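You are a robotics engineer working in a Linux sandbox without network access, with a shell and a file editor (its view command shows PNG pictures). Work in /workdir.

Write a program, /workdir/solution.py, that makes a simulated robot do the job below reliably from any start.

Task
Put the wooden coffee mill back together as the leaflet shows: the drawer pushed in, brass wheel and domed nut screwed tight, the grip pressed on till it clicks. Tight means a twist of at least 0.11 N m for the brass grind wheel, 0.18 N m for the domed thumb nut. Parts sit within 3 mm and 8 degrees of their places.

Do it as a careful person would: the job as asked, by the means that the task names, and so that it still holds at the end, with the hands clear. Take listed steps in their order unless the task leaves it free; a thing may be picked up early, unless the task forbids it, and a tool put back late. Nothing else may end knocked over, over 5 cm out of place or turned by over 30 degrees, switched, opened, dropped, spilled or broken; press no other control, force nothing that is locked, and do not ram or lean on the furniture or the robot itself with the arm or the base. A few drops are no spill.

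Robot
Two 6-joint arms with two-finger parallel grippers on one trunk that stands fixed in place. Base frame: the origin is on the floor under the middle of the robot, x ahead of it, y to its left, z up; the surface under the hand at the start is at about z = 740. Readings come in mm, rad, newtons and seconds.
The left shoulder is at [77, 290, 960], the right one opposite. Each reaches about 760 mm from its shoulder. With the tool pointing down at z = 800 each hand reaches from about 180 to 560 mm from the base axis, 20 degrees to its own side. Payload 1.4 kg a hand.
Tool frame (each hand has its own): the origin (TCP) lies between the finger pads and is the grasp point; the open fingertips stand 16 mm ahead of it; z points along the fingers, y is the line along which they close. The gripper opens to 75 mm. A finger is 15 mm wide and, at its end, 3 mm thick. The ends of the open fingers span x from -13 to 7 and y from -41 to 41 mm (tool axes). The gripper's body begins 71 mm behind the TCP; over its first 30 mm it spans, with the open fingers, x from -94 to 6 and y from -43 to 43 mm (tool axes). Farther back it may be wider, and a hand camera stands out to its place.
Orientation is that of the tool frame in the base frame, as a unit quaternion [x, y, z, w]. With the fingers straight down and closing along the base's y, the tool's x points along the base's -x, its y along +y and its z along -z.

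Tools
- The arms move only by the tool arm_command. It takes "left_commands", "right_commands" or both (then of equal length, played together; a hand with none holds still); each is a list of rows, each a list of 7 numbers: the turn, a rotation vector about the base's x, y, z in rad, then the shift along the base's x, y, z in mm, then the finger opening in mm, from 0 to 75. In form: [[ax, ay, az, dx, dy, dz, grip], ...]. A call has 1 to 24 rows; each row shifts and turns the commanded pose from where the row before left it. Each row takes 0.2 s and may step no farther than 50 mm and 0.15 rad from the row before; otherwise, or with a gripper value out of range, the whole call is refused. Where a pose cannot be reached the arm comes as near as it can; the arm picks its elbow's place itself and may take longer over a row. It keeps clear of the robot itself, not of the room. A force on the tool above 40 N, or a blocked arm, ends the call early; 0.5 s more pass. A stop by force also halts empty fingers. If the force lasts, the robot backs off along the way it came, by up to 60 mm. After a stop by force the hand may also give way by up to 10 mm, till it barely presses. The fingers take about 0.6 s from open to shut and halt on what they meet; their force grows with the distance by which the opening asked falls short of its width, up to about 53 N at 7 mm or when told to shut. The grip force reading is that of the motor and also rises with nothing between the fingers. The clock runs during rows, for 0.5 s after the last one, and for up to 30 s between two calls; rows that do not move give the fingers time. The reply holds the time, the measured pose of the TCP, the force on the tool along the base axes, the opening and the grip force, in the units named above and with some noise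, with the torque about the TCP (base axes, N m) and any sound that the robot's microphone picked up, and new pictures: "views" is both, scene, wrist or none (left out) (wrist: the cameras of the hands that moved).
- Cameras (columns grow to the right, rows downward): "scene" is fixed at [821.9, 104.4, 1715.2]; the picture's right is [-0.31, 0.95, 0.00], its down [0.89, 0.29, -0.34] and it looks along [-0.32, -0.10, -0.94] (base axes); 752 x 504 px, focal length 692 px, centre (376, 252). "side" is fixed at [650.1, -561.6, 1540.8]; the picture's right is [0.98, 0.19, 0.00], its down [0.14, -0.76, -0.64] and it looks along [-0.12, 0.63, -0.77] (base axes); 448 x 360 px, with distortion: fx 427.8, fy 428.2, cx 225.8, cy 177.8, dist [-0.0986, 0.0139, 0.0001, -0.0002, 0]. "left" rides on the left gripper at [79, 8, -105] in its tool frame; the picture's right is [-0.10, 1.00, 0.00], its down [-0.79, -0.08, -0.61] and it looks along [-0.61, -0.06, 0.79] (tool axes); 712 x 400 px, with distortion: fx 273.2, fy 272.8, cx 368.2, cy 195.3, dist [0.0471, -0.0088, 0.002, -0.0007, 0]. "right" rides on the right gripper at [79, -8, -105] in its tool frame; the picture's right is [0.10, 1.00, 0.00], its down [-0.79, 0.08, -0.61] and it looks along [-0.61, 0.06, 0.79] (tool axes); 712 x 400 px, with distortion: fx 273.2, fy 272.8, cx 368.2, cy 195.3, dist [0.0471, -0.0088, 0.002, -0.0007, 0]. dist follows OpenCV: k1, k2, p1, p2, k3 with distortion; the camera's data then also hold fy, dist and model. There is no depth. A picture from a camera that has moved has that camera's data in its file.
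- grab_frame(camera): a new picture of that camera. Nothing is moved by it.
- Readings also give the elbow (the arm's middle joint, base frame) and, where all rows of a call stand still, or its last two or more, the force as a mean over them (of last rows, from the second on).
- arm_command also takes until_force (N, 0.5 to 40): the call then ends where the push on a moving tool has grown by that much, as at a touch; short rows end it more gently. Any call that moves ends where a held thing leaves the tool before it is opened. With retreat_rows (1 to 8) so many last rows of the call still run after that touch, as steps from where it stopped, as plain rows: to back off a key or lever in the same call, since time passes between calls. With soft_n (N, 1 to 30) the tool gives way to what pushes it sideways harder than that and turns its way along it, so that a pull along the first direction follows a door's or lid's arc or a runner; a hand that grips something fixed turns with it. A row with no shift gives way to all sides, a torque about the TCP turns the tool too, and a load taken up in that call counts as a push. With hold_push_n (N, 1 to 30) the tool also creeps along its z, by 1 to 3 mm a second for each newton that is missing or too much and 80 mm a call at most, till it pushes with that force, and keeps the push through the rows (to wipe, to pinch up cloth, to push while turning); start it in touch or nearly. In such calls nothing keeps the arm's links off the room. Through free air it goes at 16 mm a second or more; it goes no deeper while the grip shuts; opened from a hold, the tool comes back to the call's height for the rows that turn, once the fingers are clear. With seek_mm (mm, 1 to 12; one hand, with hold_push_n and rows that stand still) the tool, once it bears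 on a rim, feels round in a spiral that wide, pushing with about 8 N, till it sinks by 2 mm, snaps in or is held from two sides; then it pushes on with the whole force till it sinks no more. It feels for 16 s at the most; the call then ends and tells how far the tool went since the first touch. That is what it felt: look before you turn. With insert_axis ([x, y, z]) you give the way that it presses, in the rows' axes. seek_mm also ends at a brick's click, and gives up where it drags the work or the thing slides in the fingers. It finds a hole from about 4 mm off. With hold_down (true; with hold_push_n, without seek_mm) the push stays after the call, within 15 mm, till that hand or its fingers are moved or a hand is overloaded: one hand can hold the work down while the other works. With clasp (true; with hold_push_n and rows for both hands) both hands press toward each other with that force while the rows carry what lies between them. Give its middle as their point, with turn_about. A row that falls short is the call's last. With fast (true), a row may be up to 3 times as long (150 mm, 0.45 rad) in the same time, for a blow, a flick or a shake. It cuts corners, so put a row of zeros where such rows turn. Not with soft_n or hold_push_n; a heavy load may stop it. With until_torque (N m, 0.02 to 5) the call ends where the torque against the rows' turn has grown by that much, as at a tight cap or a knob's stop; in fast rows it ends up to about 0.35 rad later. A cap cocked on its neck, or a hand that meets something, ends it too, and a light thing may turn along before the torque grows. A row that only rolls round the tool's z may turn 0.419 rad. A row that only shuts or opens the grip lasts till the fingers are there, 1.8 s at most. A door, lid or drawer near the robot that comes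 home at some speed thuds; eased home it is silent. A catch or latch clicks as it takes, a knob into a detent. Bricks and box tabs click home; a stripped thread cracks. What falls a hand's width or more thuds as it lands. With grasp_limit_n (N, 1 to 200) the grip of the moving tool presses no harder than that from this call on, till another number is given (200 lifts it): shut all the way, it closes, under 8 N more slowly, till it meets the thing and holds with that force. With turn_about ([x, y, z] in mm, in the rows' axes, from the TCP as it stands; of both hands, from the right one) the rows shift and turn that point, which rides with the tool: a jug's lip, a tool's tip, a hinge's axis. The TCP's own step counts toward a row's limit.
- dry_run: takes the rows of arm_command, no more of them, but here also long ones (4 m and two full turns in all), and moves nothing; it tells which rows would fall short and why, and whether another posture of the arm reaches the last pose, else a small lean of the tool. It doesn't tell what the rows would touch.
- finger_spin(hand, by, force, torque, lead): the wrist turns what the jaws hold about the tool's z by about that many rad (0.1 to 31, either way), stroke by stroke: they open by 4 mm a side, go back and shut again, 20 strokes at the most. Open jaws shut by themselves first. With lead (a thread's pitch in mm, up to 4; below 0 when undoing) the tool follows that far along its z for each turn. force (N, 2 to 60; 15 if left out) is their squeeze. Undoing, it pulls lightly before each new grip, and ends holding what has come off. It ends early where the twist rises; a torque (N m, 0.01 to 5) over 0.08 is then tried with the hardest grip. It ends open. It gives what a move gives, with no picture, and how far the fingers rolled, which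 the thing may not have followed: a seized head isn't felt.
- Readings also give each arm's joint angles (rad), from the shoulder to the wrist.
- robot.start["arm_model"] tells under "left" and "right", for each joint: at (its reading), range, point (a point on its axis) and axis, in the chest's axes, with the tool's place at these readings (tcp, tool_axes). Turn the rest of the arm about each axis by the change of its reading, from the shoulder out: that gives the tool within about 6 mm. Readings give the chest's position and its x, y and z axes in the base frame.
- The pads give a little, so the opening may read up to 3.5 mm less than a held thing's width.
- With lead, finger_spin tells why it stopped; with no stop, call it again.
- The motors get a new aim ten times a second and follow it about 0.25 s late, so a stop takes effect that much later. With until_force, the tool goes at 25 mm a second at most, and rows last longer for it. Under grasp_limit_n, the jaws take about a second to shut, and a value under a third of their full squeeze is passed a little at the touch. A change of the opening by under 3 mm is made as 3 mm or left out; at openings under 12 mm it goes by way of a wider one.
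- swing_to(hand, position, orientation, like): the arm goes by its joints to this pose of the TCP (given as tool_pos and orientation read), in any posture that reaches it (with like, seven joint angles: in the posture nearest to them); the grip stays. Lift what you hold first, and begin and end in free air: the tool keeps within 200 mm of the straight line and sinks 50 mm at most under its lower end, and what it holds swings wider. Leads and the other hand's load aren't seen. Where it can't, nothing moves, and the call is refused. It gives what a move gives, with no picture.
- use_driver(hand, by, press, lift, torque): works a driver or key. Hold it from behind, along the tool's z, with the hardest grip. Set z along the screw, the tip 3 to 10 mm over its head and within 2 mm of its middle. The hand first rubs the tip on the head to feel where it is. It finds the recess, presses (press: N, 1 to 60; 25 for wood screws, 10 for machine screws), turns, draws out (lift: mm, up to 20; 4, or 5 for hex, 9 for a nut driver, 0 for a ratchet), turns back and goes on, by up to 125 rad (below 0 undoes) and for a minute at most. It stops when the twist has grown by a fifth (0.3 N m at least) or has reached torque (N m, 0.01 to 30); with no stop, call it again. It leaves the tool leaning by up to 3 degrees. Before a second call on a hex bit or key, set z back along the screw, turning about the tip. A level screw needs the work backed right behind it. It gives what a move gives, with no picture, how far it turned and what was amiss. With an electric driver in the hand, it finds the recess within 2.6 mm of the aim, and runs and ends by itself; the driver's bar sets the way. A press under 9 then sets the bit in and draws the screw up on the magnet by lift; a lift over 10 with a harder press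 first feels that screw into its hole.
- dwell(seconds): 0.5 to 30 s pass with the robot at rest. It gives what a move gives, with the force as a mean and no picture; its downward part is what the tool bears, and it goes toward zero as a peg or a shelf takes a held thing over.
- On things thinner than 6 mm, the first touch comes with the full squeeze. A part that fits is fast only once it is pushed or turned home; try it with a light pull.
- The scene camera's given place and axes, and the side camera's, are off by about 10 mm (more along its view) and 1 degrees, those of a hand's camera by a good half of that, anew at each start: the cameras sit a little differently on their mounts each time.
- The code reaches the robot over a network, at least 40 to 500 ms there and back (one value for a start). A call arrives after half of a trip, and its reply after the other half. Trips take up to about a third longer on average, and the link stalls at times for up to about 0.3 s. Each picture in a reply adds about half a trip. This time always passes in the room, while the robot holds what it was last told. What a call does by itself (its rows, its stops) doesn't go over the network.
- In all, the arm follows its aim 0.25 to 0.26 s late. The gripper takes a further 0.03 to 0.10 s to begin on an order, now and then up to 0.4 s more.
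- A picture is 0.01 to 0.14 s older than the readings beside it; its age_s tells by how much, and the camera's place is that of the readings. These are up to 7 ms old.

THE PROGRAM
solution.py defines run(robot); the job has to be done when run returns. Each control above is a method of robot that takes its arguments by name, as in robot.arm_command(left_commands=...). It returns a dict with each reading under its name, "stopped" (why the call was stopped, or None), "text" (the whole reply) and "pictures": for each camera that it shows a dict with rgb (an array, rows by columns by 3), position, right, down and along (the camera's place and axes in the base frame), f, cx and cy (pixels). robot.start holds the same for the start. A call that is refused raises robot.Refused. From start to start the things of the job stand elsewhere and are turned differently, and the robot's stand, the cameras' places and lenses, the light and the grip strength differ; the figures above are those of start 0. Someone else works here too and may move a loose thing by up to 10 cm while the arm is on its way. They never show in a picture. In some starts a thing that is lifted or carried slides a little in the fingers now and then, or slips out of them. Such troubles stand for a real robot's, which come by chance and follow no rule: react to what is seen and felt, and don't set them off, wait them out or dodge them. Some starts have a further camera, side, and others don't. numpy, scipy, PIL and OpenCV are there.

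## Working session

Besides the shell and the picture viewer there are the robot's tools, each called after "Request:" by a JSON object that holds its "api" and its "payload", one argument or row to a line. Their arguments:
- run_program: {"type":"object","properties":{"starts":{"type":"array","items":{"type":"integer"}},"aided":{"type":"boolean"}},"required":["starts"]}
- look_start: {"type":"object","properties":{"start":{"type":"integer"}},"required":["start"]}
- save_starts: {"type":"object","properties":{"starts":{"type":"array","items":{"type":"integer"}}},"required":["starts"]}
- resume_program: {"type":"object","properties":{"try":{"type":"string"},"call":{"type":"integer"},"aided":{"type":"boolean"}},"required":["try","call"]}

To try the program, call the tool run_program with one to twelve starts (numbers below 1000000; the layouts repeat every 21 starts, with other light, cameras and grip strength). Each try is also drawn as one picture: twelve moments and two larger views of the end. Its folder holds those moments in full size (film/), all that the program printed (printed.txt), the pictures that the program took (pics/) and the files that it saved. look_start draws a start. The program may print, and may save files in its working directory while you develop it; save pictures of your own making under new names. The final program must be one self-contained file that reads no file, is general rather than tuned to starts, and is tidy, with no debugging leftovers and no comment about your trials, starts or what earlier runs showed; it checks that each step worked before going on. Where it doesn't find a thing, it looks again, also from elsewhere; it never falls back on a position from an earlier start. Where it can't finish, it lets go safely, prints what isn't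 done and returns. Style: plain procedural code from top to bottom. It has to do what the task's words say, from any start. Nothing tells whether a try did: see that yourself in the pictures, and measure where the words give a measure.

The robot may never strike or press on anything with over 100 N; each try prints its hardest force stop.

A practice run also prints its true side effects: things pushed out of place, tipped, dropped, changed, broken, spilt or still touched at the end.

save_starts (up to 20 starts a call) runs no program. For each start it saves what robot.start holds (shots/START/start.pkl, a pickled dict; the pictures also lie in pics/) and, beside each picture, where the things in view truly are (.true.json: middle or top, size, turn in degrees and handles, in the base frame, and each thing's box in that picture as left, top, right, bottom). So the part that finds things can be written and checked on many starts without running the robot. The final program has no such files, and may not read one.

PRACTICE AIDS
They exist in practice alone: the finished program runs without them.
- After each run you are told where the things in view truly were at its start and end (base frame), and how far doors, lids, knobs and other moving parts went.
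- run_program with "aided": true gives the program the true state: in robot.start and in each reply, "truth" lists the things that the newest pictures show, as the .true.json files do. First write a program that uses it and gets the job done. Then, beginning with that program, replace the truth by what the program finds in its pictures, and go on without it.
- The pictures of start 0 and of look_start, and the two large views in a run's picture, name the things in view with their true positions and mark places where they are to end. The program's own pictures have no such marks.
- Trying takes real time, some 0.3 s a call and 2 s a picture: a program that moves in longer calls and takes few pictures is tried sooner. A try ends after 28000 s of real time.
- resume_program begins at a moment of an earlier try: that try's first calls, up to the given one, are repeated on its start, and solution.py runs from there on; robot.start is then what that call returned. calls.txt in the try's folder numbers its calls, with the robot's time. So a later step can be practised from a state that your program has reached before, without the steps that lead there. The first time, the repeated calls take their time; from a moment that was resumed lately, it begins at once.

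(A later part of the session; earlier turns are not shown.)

```bash
cd /workdir/dev; cat p/2_mesh.py p/3_vision.py
```

```text
# ---------------------------------------------------------------- shapes

def tube(rings):
    """Corners and quadrilateral faces of a solid given as a row of closed rings."""
    count, sides = rings.shape[:2]
    faces = [[i * sides + k, i * sides + (k + 1) % sides, (i + 1) * sides + (k + 1) % sides, (i + 1) * sides + k]
             for i in range(count - 1) for k in range(sides)]
    return rings.reshape(-1, 3), np.array(faces)


def lathe(profile, pose=np.eye(4), sides=32):
    """A turned solid from (radius, height) pairs, running from the foot outward and up."""
    circle = level(np.arange(sides) * 2 * np.pi / sides)
    return tube(np.array([apply(pose, radius * circle + height * UP) for radius, height in profile]))


def loft(levels):
    """A solid from rectangles (x from, x to, y from, y to, height), running as for lathe."""
    return tube(np.array([[[x1, y1, z], [x0, y1, z], [x0, y0, z], [x1, y0, z]] for x0, x1, y0, y1, z in levels], float))


def slab(profile, x=0.0, y=0.0):
    """A closed solid from (half width, half depth, height) triples around (x, y)."""
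    profile = [(0, 0, profile[0][2]), *profile, (0, 0, profile[-1][2])]
    return loft([(x - a, x + a, y - b, y + b, z) for a, b, z in profile])


def model(*solids, spacing=1.5, counts=None):
    """Triangles of some solids, and points along their edges with the normals of the two faces there."""
    triangles, edges = [], []
    for corners, faces in solids:
        quad = corners[faces]
        normal = np.cross(quad[:, 2] - quad[:, 0], quad[:, 3] - quad[:, 1])
        normal /= np.linalg.norm(normal, axis=1, keepdims=True) + 1e-12
        triangles += [quad[:, [0, 1, 2]], quad[:, [0, 2, 3]]]
        owner = {(face[k], face[(k + 1) % 4]): i for i, face in enumerate(faces.tolist()) for k in range(4)}
        edges += [[corners[a], corners[b], normal[i], normal[owner[b, a]]]
                  for (a, b), i in owner.items() if a < b and (b, a) in owner]
    edges, triangles = np.array(edges), np.concatenate(triangles)
    bend, length = (edges[:, 2] * edges[:, 3]).sum(1), np.linalg.norm(edges[:, 1] - edges[:, 0], axis=1)
    if counts is None:
        counts = np.where((bend < 0.9999) & (length > 0.2), np.ceil(length / spacing), 0).astype(int)
    share = np.concatenate([(np.arange(count) + 0.5) / max(count, 1) for count in counts])[:, None]
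    edges, bend, length = (np.repeat(values, counts, axis=0) for values in (edges, bend, length))
    area = np.linalg.norm(np.cross(triangles[:, 1] - triangles[:, 0], triangles[:, 2] - triangles[:, 0]), axis=1)
    return {"points": edges[:, 0] + share * (edges[:, 1] - edges[:, 0]), "along": (edges[:, 1] - edges[:, 0]) / length[:, None],
            "normals": edges[:, 2:], "sharp": bend < 0.75, "triangles": triangles[area > 1e-6], "counts": counts}


def ring(bore, radius, low, high, pose=np.eye(4)):
    return lathe([(bore, low), (radius, low), (radius, high), (bore, high), (bore, low)], pose)


def finger(side):
    """A finger in the tool's axes, with its pad on the middle plane."""
    levels = [(0, 0, 0, -66), (-60, 7.4, 23, -66), (-60, 7.4, 23, -54), (-44, 6.7, 17.3, -38), (-33.7, 6.1, 11.4, -23),
              (-26, 5.7, 6.4, -8), (-9.6, 5.8, 2.7, 14.6), (-8, 4.4, 1, 15.5), (0, 0, 0.5, 15.5)]
    return loft([(back, front, *sorted((0.5 * side, thick * side)), z) for back, front, thick, z in levels])


def box(x, y, low, high, at=(0, 0), rounding=0.0):
    """A solid to keep clear of: its pose, its half sizes and the radius of its upright edges."""
    return upright([*at, (low + high) / 2]), np.array([x, y, (high - low) / 2]), rounding


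def post(radius, low, high, at=(0, 0)):
    return box(radius, radius, low, high, at, radius)


MILL, DRAWER, CONE, BURR, SLEEVE, HOPPER = "mill box", "drawer", "cone burr", "ring burr", "sleeve", "hopper"
WHEEL, LOCK, CRANK, NUT, GRIP, LEAFLET, SPINDLE = "brass wheel", "lock ring", "crank", "domed nut", "grip", "leaflet", "spindle"
PIN = np.array([77.5, 0.0, 0.0])

# Each thing's origin is at the middle of its foot; the crank's is under its hub, the drawer's behind its front.
SHAPES = {
    MILL: model(slab([(62.3, 62.3, 2.5), (64, 64, 4.2), (64, 64, 12.6), (62, 62, 14.6)]), slab([(52, 52, 14.6), (52, 52, 79)]),
                slab([(56.6, 56.6, 79), (57.6, 57.6, 80), (57.6, 57.6, 84), (56.6, 56.6, 85)]), ring(26.6, 28.5, 85, 90),
                lathe([(0, 85), (4.7, 85), (4.7, 152.6), (3.7, 153.6), (0, 153.6)], sides=24)),
    SPINDLE: model(lathe([(0, 153.6), (2.6, 153.6), (2.6, 189), (1.6, 190), (0, 190)], sides=24), spacing=1),
    DRAWER: model(loft([(0, 0, 0, 0, 0), (-26, 26, 0, 76.5, 0), (-26, 26, 0, 76.5, 32.6), (-22.3, 22.3, 0, 72.8, 32.6),
                        (-22.3, 22.3, 0, 72.8, 3), (0, 0, 0, 0, 3)]), slab([(27.5, 3.65, 0), (27.5, 3.65, 37.9)], y=-3.65),
                  lathe([(0, 0), (4.5, 0), (4.5, 11), (9.8, 11), (9.8, 22), (0, 22)], pose_of(spin([np.pi / 2, 0, 0]), [0, -7.3, 20.5]))),
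    CONE: model(lathe([(5.1, 0), (15.1, 0), (15.1, 3.8), (10.9, 14.4), (8.9, 14.4), (8.9, 26), (5.1, 26), (5.1, 0)])),
    BURR: model(lathe([(16.4, 0), (22, 0), (22, 18.5), (20.7, 19.8), (16.4, 19.8), (16.4, 0)])),
    SLEEVE: model(ring(5.15, 8, 0, 22)),
    HOPPER: model(lathe([(23, 0), (26, 0), (26, 17), (42, 33), (42, 48.8), (39, 48.8), (39, 34), (23, 18), (23, 0)], sides=48),
                  ring(5.4, 10, 41, 48.8), *(slab([(15, 3.8, 44), (15, 3.8, 48.8)], x) for x in (-24, 24))),
    WHEEL: model(ring(5, 15.5, 0, 12.4)),
    LOCK: model(ring(3.2, 11.9, 0, 8.2)),
    CRANK: model(ring(3, 11, 0, 16), slab([(30, 6.6, 0), (30, 6.6, 7.5)], 39),
                 lathe([(0, 0), (9.1, 0), (9.1, 7.4), (2.8, 7.4), (2.8, 20.5), (1.8, 22), (0, 22)], upright(PIN))),
    NUT: model(lathe([(0, 0), (12.8, 0), (12.8, 13.5), (12, 13.5), (9.3, 18.7), (6.2, 20.8), (0, 21.5)])),
    GRIP: model(lathe([(0, 0), (11, 0), (11, 20.6), (14.4, 22.3), (14.6, 28.3), (13.9, 31.5), (7.1, 37), (0, 37.2)])),
    LEAFLET: model(loft([(0, 0, -93, -93, 2), (-210, 210, -96, -90, 2), (-210, 210, 55, 61, 264), (0, 0, 58, 58, 264)]), spacing=4),
}
FINGERS = {side: model(finger(side)) for side in (1, -1)}

SOLIDS = {
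    MILL: [box(64, 64, 0, 15), box(52, 52, 15, 79), box(58, 58, 79, 85), post(28.5, 85, 90), post(4.8, 85, 154)],
    SPINDLE: [post(2.8, 154, 190)],
    DRAWER: [box(28, 3.7, 0, 38, (0, -3.7)), box(10, 11, 10, 31, (0, -18)), box(26, 38, 0, 3, (0, 38)), box(26, 2, 0, 33, (0, 74.5)),
             box(2, 38, 0, 33, (-24, 38)), box(2, 38, 0, 33, (24, 38))],
    CONE: [post(15, 0, 8), post(13, 8, 15), post(9, 15, 26)], BURR: [post(22, 0, 20)], SLEEVE: [post(8, 0, 22)],
    HOPPER: [post(26, 0, 20), post(42, 25, 49)], WHEEL: [post(16, 0, 12)], LOCK: [post(12, 0, 8)],
    CRANK: [post(11, 0, 16), box(39, 7, 0, 8, (39, 0)), post(9.5, 0, 8, PIN[:2]), post(3, 8, 22, PIN[:2])],
    NUT: [post(13, 0, 21.5)], GRIP: [post(11, 0, 21), post(14.5, 21, 37)],
    LEAFLET: [(pose_of(spin([-30 * DEGREE, 0, 0]), [0, -17.5, 133]), np.array([210, 3, 152]), 0.0), box(210, 96, 0, 6), box(30, 50, 0, 170, (0, 48))],
}
# Places that are not this job's: the robot's own trunk and the neighbouring work places with their leaflets.
KEEP_OUT = [box(150, 230, 0, 900), box(190, 300, TABLE, TABLE + 22, (570, -625)), box(190, 200, TABLE, TABLE + 45, (570, -715)),
            box(400, 200, TABLE, TABLE + 270, (500, 830)),
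            *((upright([261, -620, TABLE], np.pi / 2) @ pose, half + 4, 0.0) for pose, half, _ in SOLIDS[LEAFLET])]
WEIGHT = {DRAWER: 0.4, CONE: 0.5, BURR: 0.9, HOPPER: 1.3, WHEEL: 0.6, CRANK: 0.5, NUT: 0.5}
EXTENT = {name: np.linalg.norm(shape["points"], axis=1).max() for name, shape in SHAPES.items()}


# ---------------------------------------------------------------- seeing

def to_pixels(view, points):
    """Pixel places of points given in the camera's axes."""
    depth = np.maximum(points[..., 2], 1.0)
    x, y = np.clip(points[..., 0] / depth, -2, 2), np.clip(points[..., 1] / depth, -1.3, 1.3)
    (k1, k2, p1, p2, k3), lens = view["dist"], view["lens"]
    r = x * x + y * y
    gain = 1 + r * (k1 + r * (k2 + r * k3))
    return np.stack([lens[0, 0] * (x * gain + 2 * p1 * x * y + p2 * (r + 2 * x * x)) + lens[0, 2],
                     lens[1, 1] * (y * gain + p1 * (r + 2 * y * y) + 2 * p2 * x * y) + lens[1, 2]], -1)


def to_rays(view, pixels):
    """Directions, in the camera's axes, in which these pixels look."""
    flat = cv2.undistortPointsIter(np.asarray(pixels, float)[:, None], view["lens"], view["dist"], None, None, (3, 20, 1e-9))
    return np.c_[flat[:, 0], np.ones(len(flat))]


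def values_at(image, pixels):
    """The values of the nearest pixels."""
    column, row = np.moveaxis(np.rint(pixels).astype(int), -1, 0)
    return image[np.clip(row, 0, image.shape[0] - 1), np.clip(column, 0, image.shape[1] - 1)]


def hidden(points, triangles):
    """Which points lie behind one of the triangles; all in the camera's axes."""
    a, b, c = triangles[:, 0], triangles[:, 1], triangles[:, 2]
    volume = (a * np.cross(b, c)).sum(1)
    a, b, c, volume = (values[volume < -1e-3] for values in (a, b, c, volume))
    u, v, w = ((np.cross(p, q) / volume[:, None]) @ points.T for p, q in ((b, c), (c, a), (a, b)))
    return ((u >= 0) & (v >= 0) & (w >= 0) & (u + v + w > 1 + 0.7 / np.linalg.norm(points, axis=1))).any(0)


def outline(view, shape, place, screens=(), cell=3.0):
    """Indices of the edge points of a shape that the camera sees; place takes the shape to the camera's axes."""
    eye = -place[:3, 3] @ place[:3, :3]
    facing = np.einsum("nkj,nj->nk", shape["normals"], eye - shape["points"]) > 0
    index = np.r_[np.where(facing[:, 0] != facing[:, 1])[0], np.where(shape["sharp"] & facing.all(1))[0]]
    points = apply(place, shape["points"][index])
    pixels = to_pixels(view, points)
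    keep = np.where((points[:, 2] > 25) & values_at(view["free"], pixels).astype(bool))[0]
    keep = keep[np.unique((pixels[keep] // cell) @ [1, 4096], return_index=True)[1]]
    for triangles in (apply(place, shape["triangles"]), *screens):
        keep = keep[~hidden(points[keep], triangles)]
    return index[keep]


def edge_frame(view, points, along):
    """Pixel places and unit normals, in the picture, of edge points given in the camera's axes."""
    pixels = to_pixels(view, points)
    run = to_pixels(view, points + 0.1 * along) - pixels
    run /= np.linalg.norm(run, axis=-1, keepdims=True) + 1e-9
    return pixels, np.stack([-run[..., 1], run[..., 0]], -1)


def find_edges(view, pixels, normals, reach):
    """Distance along each normal to the likeliest edge in the picture, and how clear that edge is (0 to 1)."""
    steps = np.arange(-np.ceil(reach) - 1.5, np.ceil(reach) + 1.6, 0.5)
    runs = np.array([-1.2, 0, 1.2])[:, None] * (normals[:, ::-1] * [1, -1])[:, None]
    grid = (pixels[:, None] + steps[:, None] * normals[:, None])[:, :, None] + runs[:, None]
    samples = cv2.remap(view["image"], grid.reshape(len(pixels), -1, 2).astype(np.float32), None, cv2.INTER_LINEAR,
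                        borderMode=cv2.BORDER_REPLICATE)
    profile = samples.reshape(len(pixels), len(steps), 3, 3).mean(2)
    slope = np.linalg.norm(profile[:, 2:] - profile[:, :-2], axis=-1)
    before, here, after = slope[:, :-2], slope[:, 1:-1], slope[:, 2:]
    clear = ((here >= after) & (here > before)) * here ** 2 / (here ** 2 + 9.0 ** 2)
    row, best = np.arange(len(pixels)), (clear * here ** 0.25 * np.exp(-(steps[2:-2] / reach) ** 2)).argmax(1)
    between = np.clip((after - before) / (2 * here - before - after + 1e-6), -1, 1)[row, best]
    return steps[best + 2] + 0.25 * between, clear[row, best]


def edge_rows(view, shape, pose, index, reach):
    """For edge points of a shape: where they are in the room, the picture's offset there, its rate per mm and its weight."""
    place = np.linalg.inv(view["pose"]) @ pose
    points = apply(place, shape["points"][index])
    pixels, normals = edge_frame(view, points, shape["along"][index] @ place[:3, :3].T)
    offset, clear = find_edges(view, pixels, normals, reach)
    rate = ((to_pixels(view, points[:, None] + 0.01 * view["pose"][:3, :3]) - pixels[:, None]) * normals[:, None]).sum(-1) / 0.01
    return apply(pose, shape["points"][index]), offset, rate, clear / (1 + (offset / (0.4 * reach)) ** 2)


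def camera_pose(picture):
    left, _, right = np.linalg.svd(np.column_stack([picture["right"], picture["down"], picture["along"]]))
    return pose_of(left @ right, picture["position"])


def finger_poses(tool, gap):
    return {side: tool @ upright([0, side * gap / 2, 0]) for side in FINGERS}


def blot(mask, view, points, margin):
    """Blanks the part of a picture mask that these room points span."""
    local = apply(np.linalg.inv(view["pose"]), points)
    hull = cv2.convexHull(np.rint(to_pixels(view, local[local[:, 2] > 5])).astype(np.int32))
    if hull is not None:
        cv2.fillConvexPoly(mask, hull, 0)
        cv2.polylines(mask, [hull], True, 0, 2 * margin)


def view_of(camera, picture):
    """A picture with what the arms read when it was taken."""
    rgb = np.ascontiguousarray(picture["rgb"][..., :3])
    view = {"camera": camera, "rgb": rgb, "image": cv2.GaussianBlur(rgb.astype(np.float32), (0, 0), 0.6),
            "lens": np.array([[picture["f"], 0, picture["cx"] - 0.5], [0, picture.get("fy", picture["f"]), picture["cy"] - 0.5], [0, 0, 1]]),
            "dist": np.array(picture.get("dist", np.zeros(5)), float), "arms": {hand: (*posture(hand), gap_of(hand)) for hand in SIDE}}
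    if camera not in SIDE:
        return placed_view(view, LINK.get(camera, camera_pose(picture)))
    view["joints"], view["lag"], view["gap"] = view["arms"][camera]
    return placed_view(view, true_tool(camera, view["joints"], view["lag"]) @ eye_of(camera))


def placed_view(view, pose):
    """A view with its camera at this pose, and with the robot's own body masked out."""
    view = {**view, "pose": pose, "free": np.pad(np.ones(np.subtract(view["rgb"].shape[:2], 8), np.uint8), 4), "fingers": {}}
    view.pop("slope", None)
    for hand, (joints, lag, gap) in view["arms"].items():
        if hand == view["camera"]:
            tool = view["tool"] = pose @ np.linalg.inv(eye_of(hand))
            blot(view["free"], view, apply(tool, slab([(52, 62, -92), (52, 62, -60)], -42)[0]), 5)
        else:
            tool = true_tool(hand, joints, lag)
            centres, radii = arm_balls(hand, link_joints(hand, tool)[None], np.zeros((0, 4)))
            centres = apply(np.linalg.inv(pose), centres[0])
            for centre, pixel, radius in zip(centres, to_pixels(view, centres), radii):
                if centre[2] > radius:
                    cv2.circle(view["free"], np.rint(pixel).astype(int), int(view["lens"][0, 0] * (radius + 4) / centre[2]), 0, -1)
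        view["fingers"][hand] = [apply(place, FINGERS[side]["triangles"]) for side, place in finger_poses(tool, gap).items()]
    return view


def eye_of(hand):
    """The hand camera's pose in the axes of the fingers."""
    return np.linalg.inv(ARM[hand]["fingers"]) @ mount_of(hand, ARM[hand]["errors"])


def look(camera):
    return view_of(camera, LINK["robot"].grab_frame(camera=camera)["pictures"][camera])


def seen_edges(view, name, pose, others, cell=3.0):
    """The outline of a thing, less what the fingers and the other things cover."""
    to_camera = np.linalg.inv(view["pose"])
    sight = pose[:3, 3] - view["pose"][:3, 3]
    screens = [triangles for pair in view["fingers"].values() for triangles in pair]
    for other, other_pose in others.items():
        offset = other_pose[:3, 3] - view["pose"][:3, 3]
        aside = np.linalg.norm(offset - sight * np.clip(offset @ sight / (sight @ sight), 0, 1))
        if other != name and aside < EXTENT[name] + EXTENT[other]:
            screens.append(apply(other_pose, SHAPES[other]["triangles"]))
    return outline(view, SHAPES[name], to_camera @ pose, [apply(to_camera, triangles) for triangles in screens], cell)


def fit(views, poses, spreads, reaches=(3, 2, 1.5, 1.2, 1), slack=POSE_SLACK):
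    """Moves things, and the cameras within their slack, till the things' outlines lie on the pictures' edges.

    Returns the new poses and, for each thing, the share of its outline that lies on an edge and that outline's length.
    """
    names, views = list(poses), [dict(view) for view in views]
    first = np.array([*poses.values(), *(view["pose"] for view in views)])
    trust = 1 / np.r_[np.concatenate([spreads[name] for name in names]), np.tile(slack, len(views))] ** 2
    now, edges = first, {}
    for turn, reach in enumerate(reaches):
        system, pull = np.diag(trust), -trust * step_between(first, now).ravel()
        placed = {**WORLD, **dict(zip(names, now))}
        on_edge, total = np.zeros(len(names)), np.zeros(len(names))
        for k, view in enumerate(views, len(names)):
            view["pose"] = now[k]
            for i, name in enumerate(names):
                if turn % 2 == 0:
                    edges[k, i] = seen_edges(view, name, now[i], placed)
                if len(edges[k, i]) < 4:
                    continue
                points, offset, rate, weight = edge_rows(view, SHAPES[name], now[i], edges[k, i], reach)
                rows = np.c_[rate, np.cross(points - now[i, :3, 3], rate), -rate, -np.cross(points - now[k, :3, 3], rate)]
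                where = np.r_[6 * i:6 * i + 6, 6 * k:6 * k + 6]
                system[np.ix_(where, where)] += rows.T @ (rows * weight[:, None]) / EDGE_NOISE ** 2
                pull[where] += rows.T @ (weight * offset) / EDGE_NOISE ** 2
                on_edge[i] += (weight > 0.12).sum()
                total[i] += len(weight)
        now = nudged(now, np.linalg.solve(system, pull).reshape(-1, 6))
    return dict(zip(names, now)), {name: (on_edge[i] / max(total[i], 1), total[i]) for i, name in enumerate(names)}, now[len(names):]


def edge_score(view, name, pose, shifts, others):
    """For each shift of a thing: how much of its outline runs along edges, and that outline's length."""
    index = seen_edges(view, name, pose, others, 4.0)
    if not len(index):
        return np.zeros(len(shifts)), 0
    if "slope" not in view:
        smooth = cv2.GaussianBlur(view["image"], (0, 0), 0.8)
        across, down = (cv2.Sobel(smooth, -1, *way) / 8 for way in ((1, 0), (0, 1)))
        terms = np.dstack([(across ** 2 - down ** 2).sum(2), 2 * (across * down).sum(2)])
        view["slope"] = terms * (view["free"] / ((across ** 2 + down ** 2).sum(2) + 16))[..., None]
    to_camera = np.linalg.inv(view["pose"])
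    points = apply(to_camera @ pose, SHAPES[name]["points"][index])
    x, y = edge_frame(view, points, SHAPES[name]["along"][index] @ (to_camera @ pose)[:3, :3].T)[1].T
    slope = values_at(view["slope"], to_pixels(view, points + (shifts @ to_camera[:3, :3].T)[:, None]))
    return np.maximum(slope[..., 0] * (x * x - y * y) + slope[..., 1] * 2 * x * y, 0).sum(1), len(index)


def grid(span, step, heights=(0,)):
    line = np.arange(-np.ceil(span / step), np.ceil(span / step) + 1) * step
    return np.stack(np.meshgrid(line, line, heights), -1).reshape(-1, 3)


def best_place(views, name, poses, shifts):
    """Of some poses of a thing, each with some shifts, the one whose outline the pictures bear out best."""
    scores = []
    for pose in poses:
        parts = [edge_score(view, name, pose, shifts, WORLD) for view in views]
        scores.append(sum(score for score, _ in parts) / (sum(count for _, count in parts) + 10))
    which, shift = np.unravel_index(np.argmax(scores), np.shape(scores))
    return shifted(poses[which], shifts[shift]), scores[which][shift]
```

```bash
cd /workdir/dev; cat p/4_calib.py p/5_motion.py
```

```text
# ---------------------------------------------------------------- calibration

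def picture_features(view):
    """Distinct points of a picture, as directions from the camera, and their descriptors."""
    sift = cv2.SIFT_create(1500, 3, 0.02, 10, 1.6, enable_precise_upscale=True)
    mask = view["free"].copy()
    for triangles in view["fingers"][view["camera"]]:
        blot(mask, view, triangles.reshape(-1, 3), 20)
    keys, words = sift.detectAndCompute(cv2.cvtColor(view["rgb"], cv2.COLOR_RGB2GRAY), mask)
    if words is None:
        return np.zeros((0, 2)), np.zeros((0, 128), np.float32)
    return to_rays(view, np.array([key.pt for key in keys]))[:, :2], np.sqrt(words / words.sum(1, keepdims=True))


def point_tracks(views):
    """Points seen in three pictures or more: each sighting's picture, point and direction."""
    features = [picture_features(view) for view in views]
    first = np.r_[0, np.cumsum([len(rays) for rays, _ in features])]
    pairs = []
    for i, j in zip(*np.tril_indices(len(views), -1)):
        (rays_i, words_i), (rays_j, words_j) = features[i], features[j]
        if min(len(rays_i), len(rays_j)) < 20:
            continue
        likeness = words_i @ words_j.T
        rows, best = np.arange(len(rays_i)), likeness.argmax(1)
        mutual, top = likeness.argmax(0)[best] == rows, likeness[rows, best]
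        likeness[rows, best] = 0
        rows = rows[mutual & (1 - top < 0.56 * (1 - likeness.max(1)))]
        if len(rows) < 15:
            continue
        found, agrees = cv2.findEssentialMat(rays_i[rows], rays_j[best[rows]], np.eye(3), cv2.USAC_MAGSAC, 0.999, 0.003)
        if found is not None and (agrees > 0).sum() >= 14:
            rows = rows[agrees[:, 0] > 0]
            pairs.append([first[i] + rows, first[j] + best[rows]])
    if not pairs:
        raise Trouble("the hand cameras see too little to be calibrated")
    pairs = np.concatenate(pairs, axis=1)
    count, point = connected_components(sparse.coo_matrix((np.ones(pairs.shape[1]), pairs), (first[-1],) * 2), False)
    picture = np.repeat(np.arange(len(views)), np.diff(first))
    sightings = np.bincount(point)
    pictures = np.bincount(np.unique(np.c_[point, picture], axis=0)[:, 0], minlength=count)
    keep = ((sightings >= 3) & (sightings == pictures))[point]
    return picture[keep], np.unique(point[keep], return_inverse=True)[1], np.vstack([rays for rays, _ in features])[keep]


def summed(index, values, count):
    total = np.zeros((count,) + values.shape[1:])
    np.add.at(total, index, values)
    return total


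def modelled_cameras(views, errors):
    """The cameras' poses for the arms' errors, and how they change with these."""
    poses, slopes = [], np.zeros((len(views), 6, 2, errors.shape[1]))
    for k, view in enumerate(views):
        hand, which = view["camera"], list(SIDE).index(view["camera"])
        varied = errors[which] + 1e-5 * np.eye(errors.shape[1] + 1, errors.shape[1])
        links = view["joints"] + joint_error(varied, gravity_load(hand, view["joints"]), view["lag"])
        pose = base_of(hand, varied) @ chain(hand, links)[0] @ mount_of(hand, varied)
        poses.append(pose[-1])
        slopes[k, :, which] = step_between(pose[-1], pose[:-1]).T / 1e-5
    return np.array(poses), slopes.reshape(6 * len(views), -1)


def calibrate(views):
    """Finds both arms' errors by bundle adjustment; returns how many points of each picture agree with them."""
    picture, point, seen = point_tracks(views)
    count, size = point.max() + 1, len(views)
    usual, variance = np.tile(USUAL_ERRORS, 2), np.tile(ERROR_SPREAD, 2) ** 2
    errors = usual.copy()
    poses = modelled_cameras(views, errors.reshape(2, -1))[0]
    middle = poses[:, :3, 3].mean(0)

    # Points are kept as unit 4-vectors, so that far ones do no harm.
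    eyes = (poses[picture, :3, 3] - middle) / 300
    rays = np.einsum("nij,nj->ni", poses[picture, :3, :3], np.c_[seen, np.ones(len(seen))])
    rays /= np.linalg.norm(rays, axis=1, keepdims=True)
    across = np.eye(3) - rays[:, :, None] * rays[:, None]
    meeting = np.linalg.solve(summed(point, across, count) + 1e-9 * np.eye(3), summed(point, across @ eyes[..., None], count))[..., 0]
    eye, ray = (summed(point, v, count) / np.bincount(point)[:, None] for v in (eyes, rays))
    depth = ((meeting - eye) * ray).sum(1, keepdims=True)
    points = np.c_[eye + ray * np.where(depth < 0.3, 7, np.minimum(depth, 10)), np.ones(count)]

    for turn in range(36):
        points /= np.linalg.norm(points, axis=1, keepdims=True)
        tangent = np.swapaxes(np.linalg.svd(points[:, None])[2][:, 1:], 1, 2)
        eyes, axes, nearness = (poses[picture, :3, 3] - middle) / 300, poses[picture, :3, :3], points[point, 3:]
        sight = points[point, :3] - nearness * eyes
        local = np.einsum("nji,nj->ni", axes, sight)
        depth = np.maximum(local[:, 2:], 1e-3)
        miss = 273 * (local[:, :2] / depth - seen)
        slope = np.concatenate([np.broadcast_to(np.eye(2), (len(seen), 2, 2)), -(local[:, :2] / depth)[..., None]], 2)
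        slope = 273 / depth[..., None] * slope @ np.swapaxes(axes, 1, 2)
        by_pose = np.concatenate([-slope * nearness[..., None] / 300, np.cross(slope, sight[:, None])], 2)
        by_point = np.concatenate([slope, -slope @ eyes[..., None]], 2) @ tangent[point]
        distance = np.linalg.norm(miss, axis=1)
        weight = (local[:, 2] > 1e-3) / (1 + (distance / max(0.5, 30 * 0.8 ** turn)) ** 2) ** (1 if turn < 26 else 2) / 0.4 ** 2
        pose_rows, point_rows = (np.swapaxes(v, 1, 2) * weight[:, None, None] for v in (by_pose, by_point))
        point_system = summed(point, point_rows @ by_point, count)
        damping = 1 + 1e-4 * (turn < 28) * np.trace(point_system, axis1=1, axis2=2)
        point_inverse = np.linalg.inv(point_system + np.eye(3) * damping[:, None, None])
        point_pull = summed(point, point_rows @ miss[..., None], count)
        coupling = np.zeros((size, 6, count, 3))
        coupling[picture, :, point] = pose_rows @ by_point
        coupling = coupling.reshape(6 * size, count, 3)
        reduced = np.einsum("anj,njk->ank", coupling, point_inverse, optimize=True).reshape(6 * size, -1)
        system = linalg.block_diag(*summed(picture, pose_rows @ by_pose, size)) - reduced @ coupling.reshape(6 * size, -1).T
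        pull = summed(picture, pose_rows @ miss[..., None], size).ravel() - reduced @ point_pull.ravel()

        # The arm model ties the cameras together; its errors follow from where the cameras come to lie.
        modelled, slopes = modelled_cameras(views, errors.reshape(2, -1))
        tie = np.linalg.inv(slopes * variance @ slopes.T + np.diag(np.tile(POSE_SLACK, size) ** 2))
        stray = step_between(modelled, poses).ravel() + slopes @ (errors - usual)
        step = -np.linalg.solve(system + tie, pull + tie @ stray)
        errors = usual + variance * (slopes.T @ tie @ (stray + step))
        poses = nudged(poses, step.reshape(size, 6))
        move = -point_inverse @ (point_pull + np.tensordot(step, coupling, 1)[..., None])
        points += (tangent @ move)[..., 0] * np.minimum(1, 0.2 / (np.linalg.norm(move, axis=1) + 1e-9))

    for hand, found in zip(SIDE, errors.reshape(2, -1)):
        ARM[hand].update(errors=found, base=base_of(hand, found))
    for view, pose in zip(views, poses):
        view["pose"] = pose
    return np.bincount(picture[distance < 1], minlength=size)


# ---------------------------------------------------------------- keeping clear

def hand_balls(hand, gap, load=None):
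    """Balls (x, y, z, radius) in the tool's axes that cover the fingers and what they hold."""
    balls = [(x, side * (gap / 2 + thick), z, thick + 0.5) for side in (1, -1)
             for back, thick, z in ((-8, 1.2, 14), (-14, 2, 7), (-19, 2.6, -1), (-24, 3.5, -11), (-29, 5.5, -23), (-36, 8.5, -38), (-48, 11.5, -55))
             for x in np.linspace(back, 6 - thick, 4)]
    if load is not None:
        name, hold = load
        points = SHAPES[name]["points"]
        points = points[np.unique(points // (EXTENT[name] / 4) @ [1, 99, 9999], return_index=True)[1]]
        balls += [(*point, 0.0) for point in apply(hold, points)]
    return np.array(balls)


def arm_balls(hand, links, balls):
    """Centres and radii of balls that cover an arm, with these further ones on its tool, for each row of joints."""
    tool, (root, knee, bend, cuff, palm, under) = chain(hand, links)
    body = ([(x, y, -86, 17) for x in (-9, -44, -79) for y in (-31, 0, 31)] + [(-44, 0, z, 33) for z in (-110, -135, -160, -180)]
            + [(x, 4 * SIDE[hand], -115, 9) for x in (0, 20, 40, 60)] + [(84, 8 * SIDE[hand], -111, 17)])
    balls, tool = np.r_[body, balls], tool @ ARM[hand]["fingers"]
    share = np.linspace(0, 1, 11)[:, None]
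    centres = np.concatenate([balls[:, :3] @ np.swapaxes(tool[:, :3, :3], 1, 2) + tool[:, None, :3, 3],
                              root[:, None] + share * (knee - root)[:, None], bend[:, None] + (0.15 + 0.85 * share) * (cuff - bend)[:, None],
                              np.stack([knee, cuff, palm - 55 * under, cuff - 45 * under], 1)], 1)
    return apply(ARM[hand]["base"], centres), np.r_[balls[:, 3], np.full(22, 27.0), 45, 42, 38, 30]


def solids_but(*names):
    """The solids of all things but these, and of the places that are not this job's."""
    return KEEP_OUT + [(pose @ local, half, rounding) for name, pose in WORLD.items() if name not in names
                       for local, half, rounding in SOLIDS[name]]


def distance_to(solids, points):
    """How far each point lies outside of the nearest solid."""
    nearest = np.full(points.shape[:-1], np.inf)
    for pose, half, rounding in solids:
        x, y, z = np.moveaxis(abs((points - pose[:3, 3]) @ pose[:3, :3]) - half + [rounding, rounding, 0], -1, 0)
        flat = np.hypot(np.maximum(x, 0), np.maximum(y, 0)) + np.minimum(np.maximum(x, y), 0) - rounding
        nearest = np.minimum(nearest, np.hypot(np.maximum(flat, 0), np.maximum(z, 0)) + np.minimum(np.maximum(flat, z), 0))
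    return nearest


def clearance(hand, links, balls, solids, both=True):
    """The least distance from the arm to the solids, the table and the other arm, for each row of joints.

    The fingers and their load may come down to the table.
    """
    centres, radii = arm_balls(hand, links, balls)
    room = np.minimum(distance_to(solids, centres), centres[..., 2] - TABLE + np.where(radii < 9, 8, 0)) - radii
    if both:
        other = OTHER[hand]
        others, other_radii = arm_balls(other, link_joints(other, tool_now(other))[None], hand_balls(other, gap_of(other))[1::4])
        apart = cdist(centres.reshape(-1, 3), others[0]) - other_radii
        room = np.minimum(room, apart.min(1).reshape(room.shape) - radii - 6)
    return room.min(1)


def room_for(hand, tools, balls, solids, both=True):
    """The clearance at true tool poses, of any array shape; -100 where the arm does not reach."""
    links = link_joints(hand, tools.reshape(-1, 4, 4))
    left = range_left(hand, links)
    room, within = np.full(len(links), -100.0), np.where(left > 0)[0]
    for part in np.array_split(within, len(within) // 400 + 1):
        if len(part):
            room[part] = np.minimum(clearance(hand, links[part], balls, solids, both), 4 + 200 * left[part])
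    return room.reshape(tools.shape[:-2])


def route(hand, goal, margin):
    """Corners of a way in joint space from where the arm is to the goal's joints."""
    arm = ARM[hand]
    balls, solids = hand_balls(hand, gap_of(hand), arm["load"]), solids_but(*(arm["load"] or ())[:1])
    start = link_joints(hand, tool_now(hand))
    ends = np.array([start, goal])
    end_room = np.minimum(clearance(hand, ends, balls, solids), margin) - 1

    def passable(a, b):
        links = a + (b - a) * np.linspace(0, 1, int(abs(b - a).max() / 0.025) + 2)[:, None]
        needed = np.minimum((end_room + 50 * abs(links[:, None] - ends).max(2)).min(1), margin)
        return (clearance(hand, links, balls, solids) >= needed).all()

    random = np.random.default_rng(0)
    trees, way = ([[start]], [[goal]]), [start, goal] if passable(start, goal) else None
    for turn in range(1500):
        if way:
            break
        near, far = trees[turn % 2], trees[1 - turn % 2]
        wander = 0.15 + turn / 600
        corner = near[random.integers(len(near))][-1] + wander * (random.normal(0, [0.5, 1, 1, 1, 0.6, 0.6]) - [0, 0.6, 0, 0, 0, 0])
        branch = min(near, key=lambda path: abs(path[-1] - corner).sum())
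        if range_left(hand, corner) > 0 and clearance(hand, corner[None], balls, solids)[0] > margin and passable(branch[-1], corner):
            near.append(branch + [corner])
            for other in sorted(far, key=lambda path: abs(path[-1] - corner).sum())[:2]:
                if not way and passable(corner, other[-1]):
                    way = (near[-1] + other[::-1])[::1 - 2 * (turn % 2)]
    if not way:
        raise Trouble(f"the {hand} arm finds no free way")
    corners = way[:1]
    while len(way) > 1:
        way = way[next(k for k in range(len(way) - 1, 0, -1) if k == 1 or passable(way[0], way[k])):]
        corners.append(way[0])
    return corners


# ---------------------------------------------------------------- moving

def read_pose(hand):
    reading = LINK["reading"]
    return pose_of(Rotation.from_quat(reading[hand + "_orientation"]).as_matrix(), reading[hand + "_tool_pos"])


def posture(hand):
    """The motors' angles, and by how much they trail their aim."""
    joints = unchain(hand, read_pose(hand))
    return joints, unchain(hand, ARM[hand]["aim"]) - joints


def tool_now(hand):
    return true_tool(hand, *posture(hand))


def gap_of(hand):
    return float(np.clip(LINK["reading"][hand + "_finger_gap"], 0, 75))


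def force_on(hand):
    reading = LINK["reading"]
    return np.array(reading.get(hand + "_mean force", reading[hand + "_force"]), float)


def send(hand, aims, opening=None, rest=1, **options):
    """Sets the fingers, plays a row of commanded poses and rests for some rows; returns why it was stopped, if it was."""
    arm, steps = ARM[hand], []
    if opening is not None:
        arm["opening"], steps = float(np.clip(opening, 0, 75)), [np.zeros(6)]
    for aim in aims:
        # The robot takes shifts in tenths of a millimetre.
        steps.append(np.rint(step_between(arm["aim"], aim) * ROW_GRAIN) / ROW_GRAIN)
        arm["aim"] = nudged(arm["aim"], steps[-1])
    rows = np.array([[*step[3:], *step[:3], arm["opening"]] for step in steps + [np.zeros(6)] * rest])
    for part in np.array_split(rows, -(-len(rows) // 24)):
        LINK["reading"] = LINK["robot"].arm_command(**{hand + "_commands": part.tolist()}, **options)
        stopped = LINK["reading"]["stopped"] or next((key for key in LINK["reading"] if "out of reach" in key), None)
        if stopped:
            arm["aim"] = read_pose(hand)
            break
    if arm["load"]:
        WORLD[arm["load"][0]] = tool_now(hand) @ arm["load"][1]
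    return stopped


def paced(poses, pace, turn=0.11):
    """Picks rows from a fine row of poses: they ease in and out, and none is longer than pace (mm) or turn."""
    steps = step_between(poses[:-1], poses[1:])
    length = np.r_[0, np.cumsum(np.maximum(np.linalg.norm(steps[:, :3], axis=1) / pace, np.linalg.norm(steps[:, 3:], axis=1) / turn) + 1e-9)]
    count = int(np.ceil(length[-1] + min(2.5, 2 * length[-1])))
    speed = np.minimum(np.minimum(np.arange(1, count + 1), np.arange(count, 0, -1)), 3)
    at = np.interp(np.cumsum(speed) / speed.sum() * length[-1], length, np.arange(len(poses)))
    index = np.minimum(at.astype(int), len(steps) - 1)
    return nudged(poses[index], steps[index] * (at - index)[:, None])


def between(start, end, count=12):
    return nudged(start, np.linspace(0, 1, count)[:, None] * step_between(start, end))


def aims_for(hand, tools, push=None):
    """The motors' angles for true poses, led by what it takes to bear the load and to push (N, N m) at the tool."""
    arm = ARM[hand]
    motors = motor_joints(hand, link_joints(hand, tools))
    wrench = np.r_[0, 0, WEIGHT.get(arm["load"][0], 0) if arm["load"] else 0, 0, 0, 0] + (0 if push is None else push)
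    return motors + (jacobian(hand, motors) @ wrench[..., None])[..., 0] / STIFFNESS


def follow(hand, tools, pace=20.0, push=None, **options):
    """Moves through a fine row of true poses, which begins where the tool is."""
    aims = aims_for(hand, tools, push)
    aims += FRICTION * np.clip(np.gradient(aims, axis=0) * len(aims) / (2 * FRICTION), -1, 1)
    aims += np.linspace(1, 0, len(aims))[:, None] * (unchain(hand, ARM[hand]["aim"]) - aims[0])
    return send(hand, paced(chain(hand, aims)[0], pace), **options)


def glide(hand, tool, pace=15.0, **options):
    return follow(hand, between(tool_now(hand), tool), pace, **options)


def travel(hand, tool, pace=32.0, margin=14.0, **options):
    """Goes to a true pose by a free way."""
    corners = route(hand, link_joints(hand, tool), margin)
    for a, b in zip(corners, corners[1:]):
        if follow(hand, ARM[hand]["base"] @ chain(hand, np.linspace(a, b, 40))[0] @ ARM[hand]["fingers"], pace, **options):
            raise Trouble(f"the {hand} arm was stopped on its way")


def settle(hand, tool, flat=0.6, high=1.0, tries=8):
    """Leads the motors till the soft arm rests at a true pose; returns whether it got there."""
    for attempt in range(tries + 1):
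        now = tool_now(hand)
        miss = step_between(now, tool)
        if np.hypot(*miss[:2]) < flat and abs(miss[2]) < high and np.linalg.norm(miss[3:]) < 0.8 * DEGREE:
            return True
        if attempt < tries:
            aim = unchain(hand, ARM[hand]["aim"])
            change = link_joints(hand, tool) - link_joints(hand, now)
            lead = aim - aims_for(hand, now)
            loose = np.clip(FRICTION - lead * np.sign(change), 0, 2 * FRICTION) * np.clip(change / (0.5 * FRICTION), -1, 1)
            send(hand, paced(chain(hand, np.linspace(aim, aim + change + 0.7 * loose, 6))[0], 15))
    return False
```

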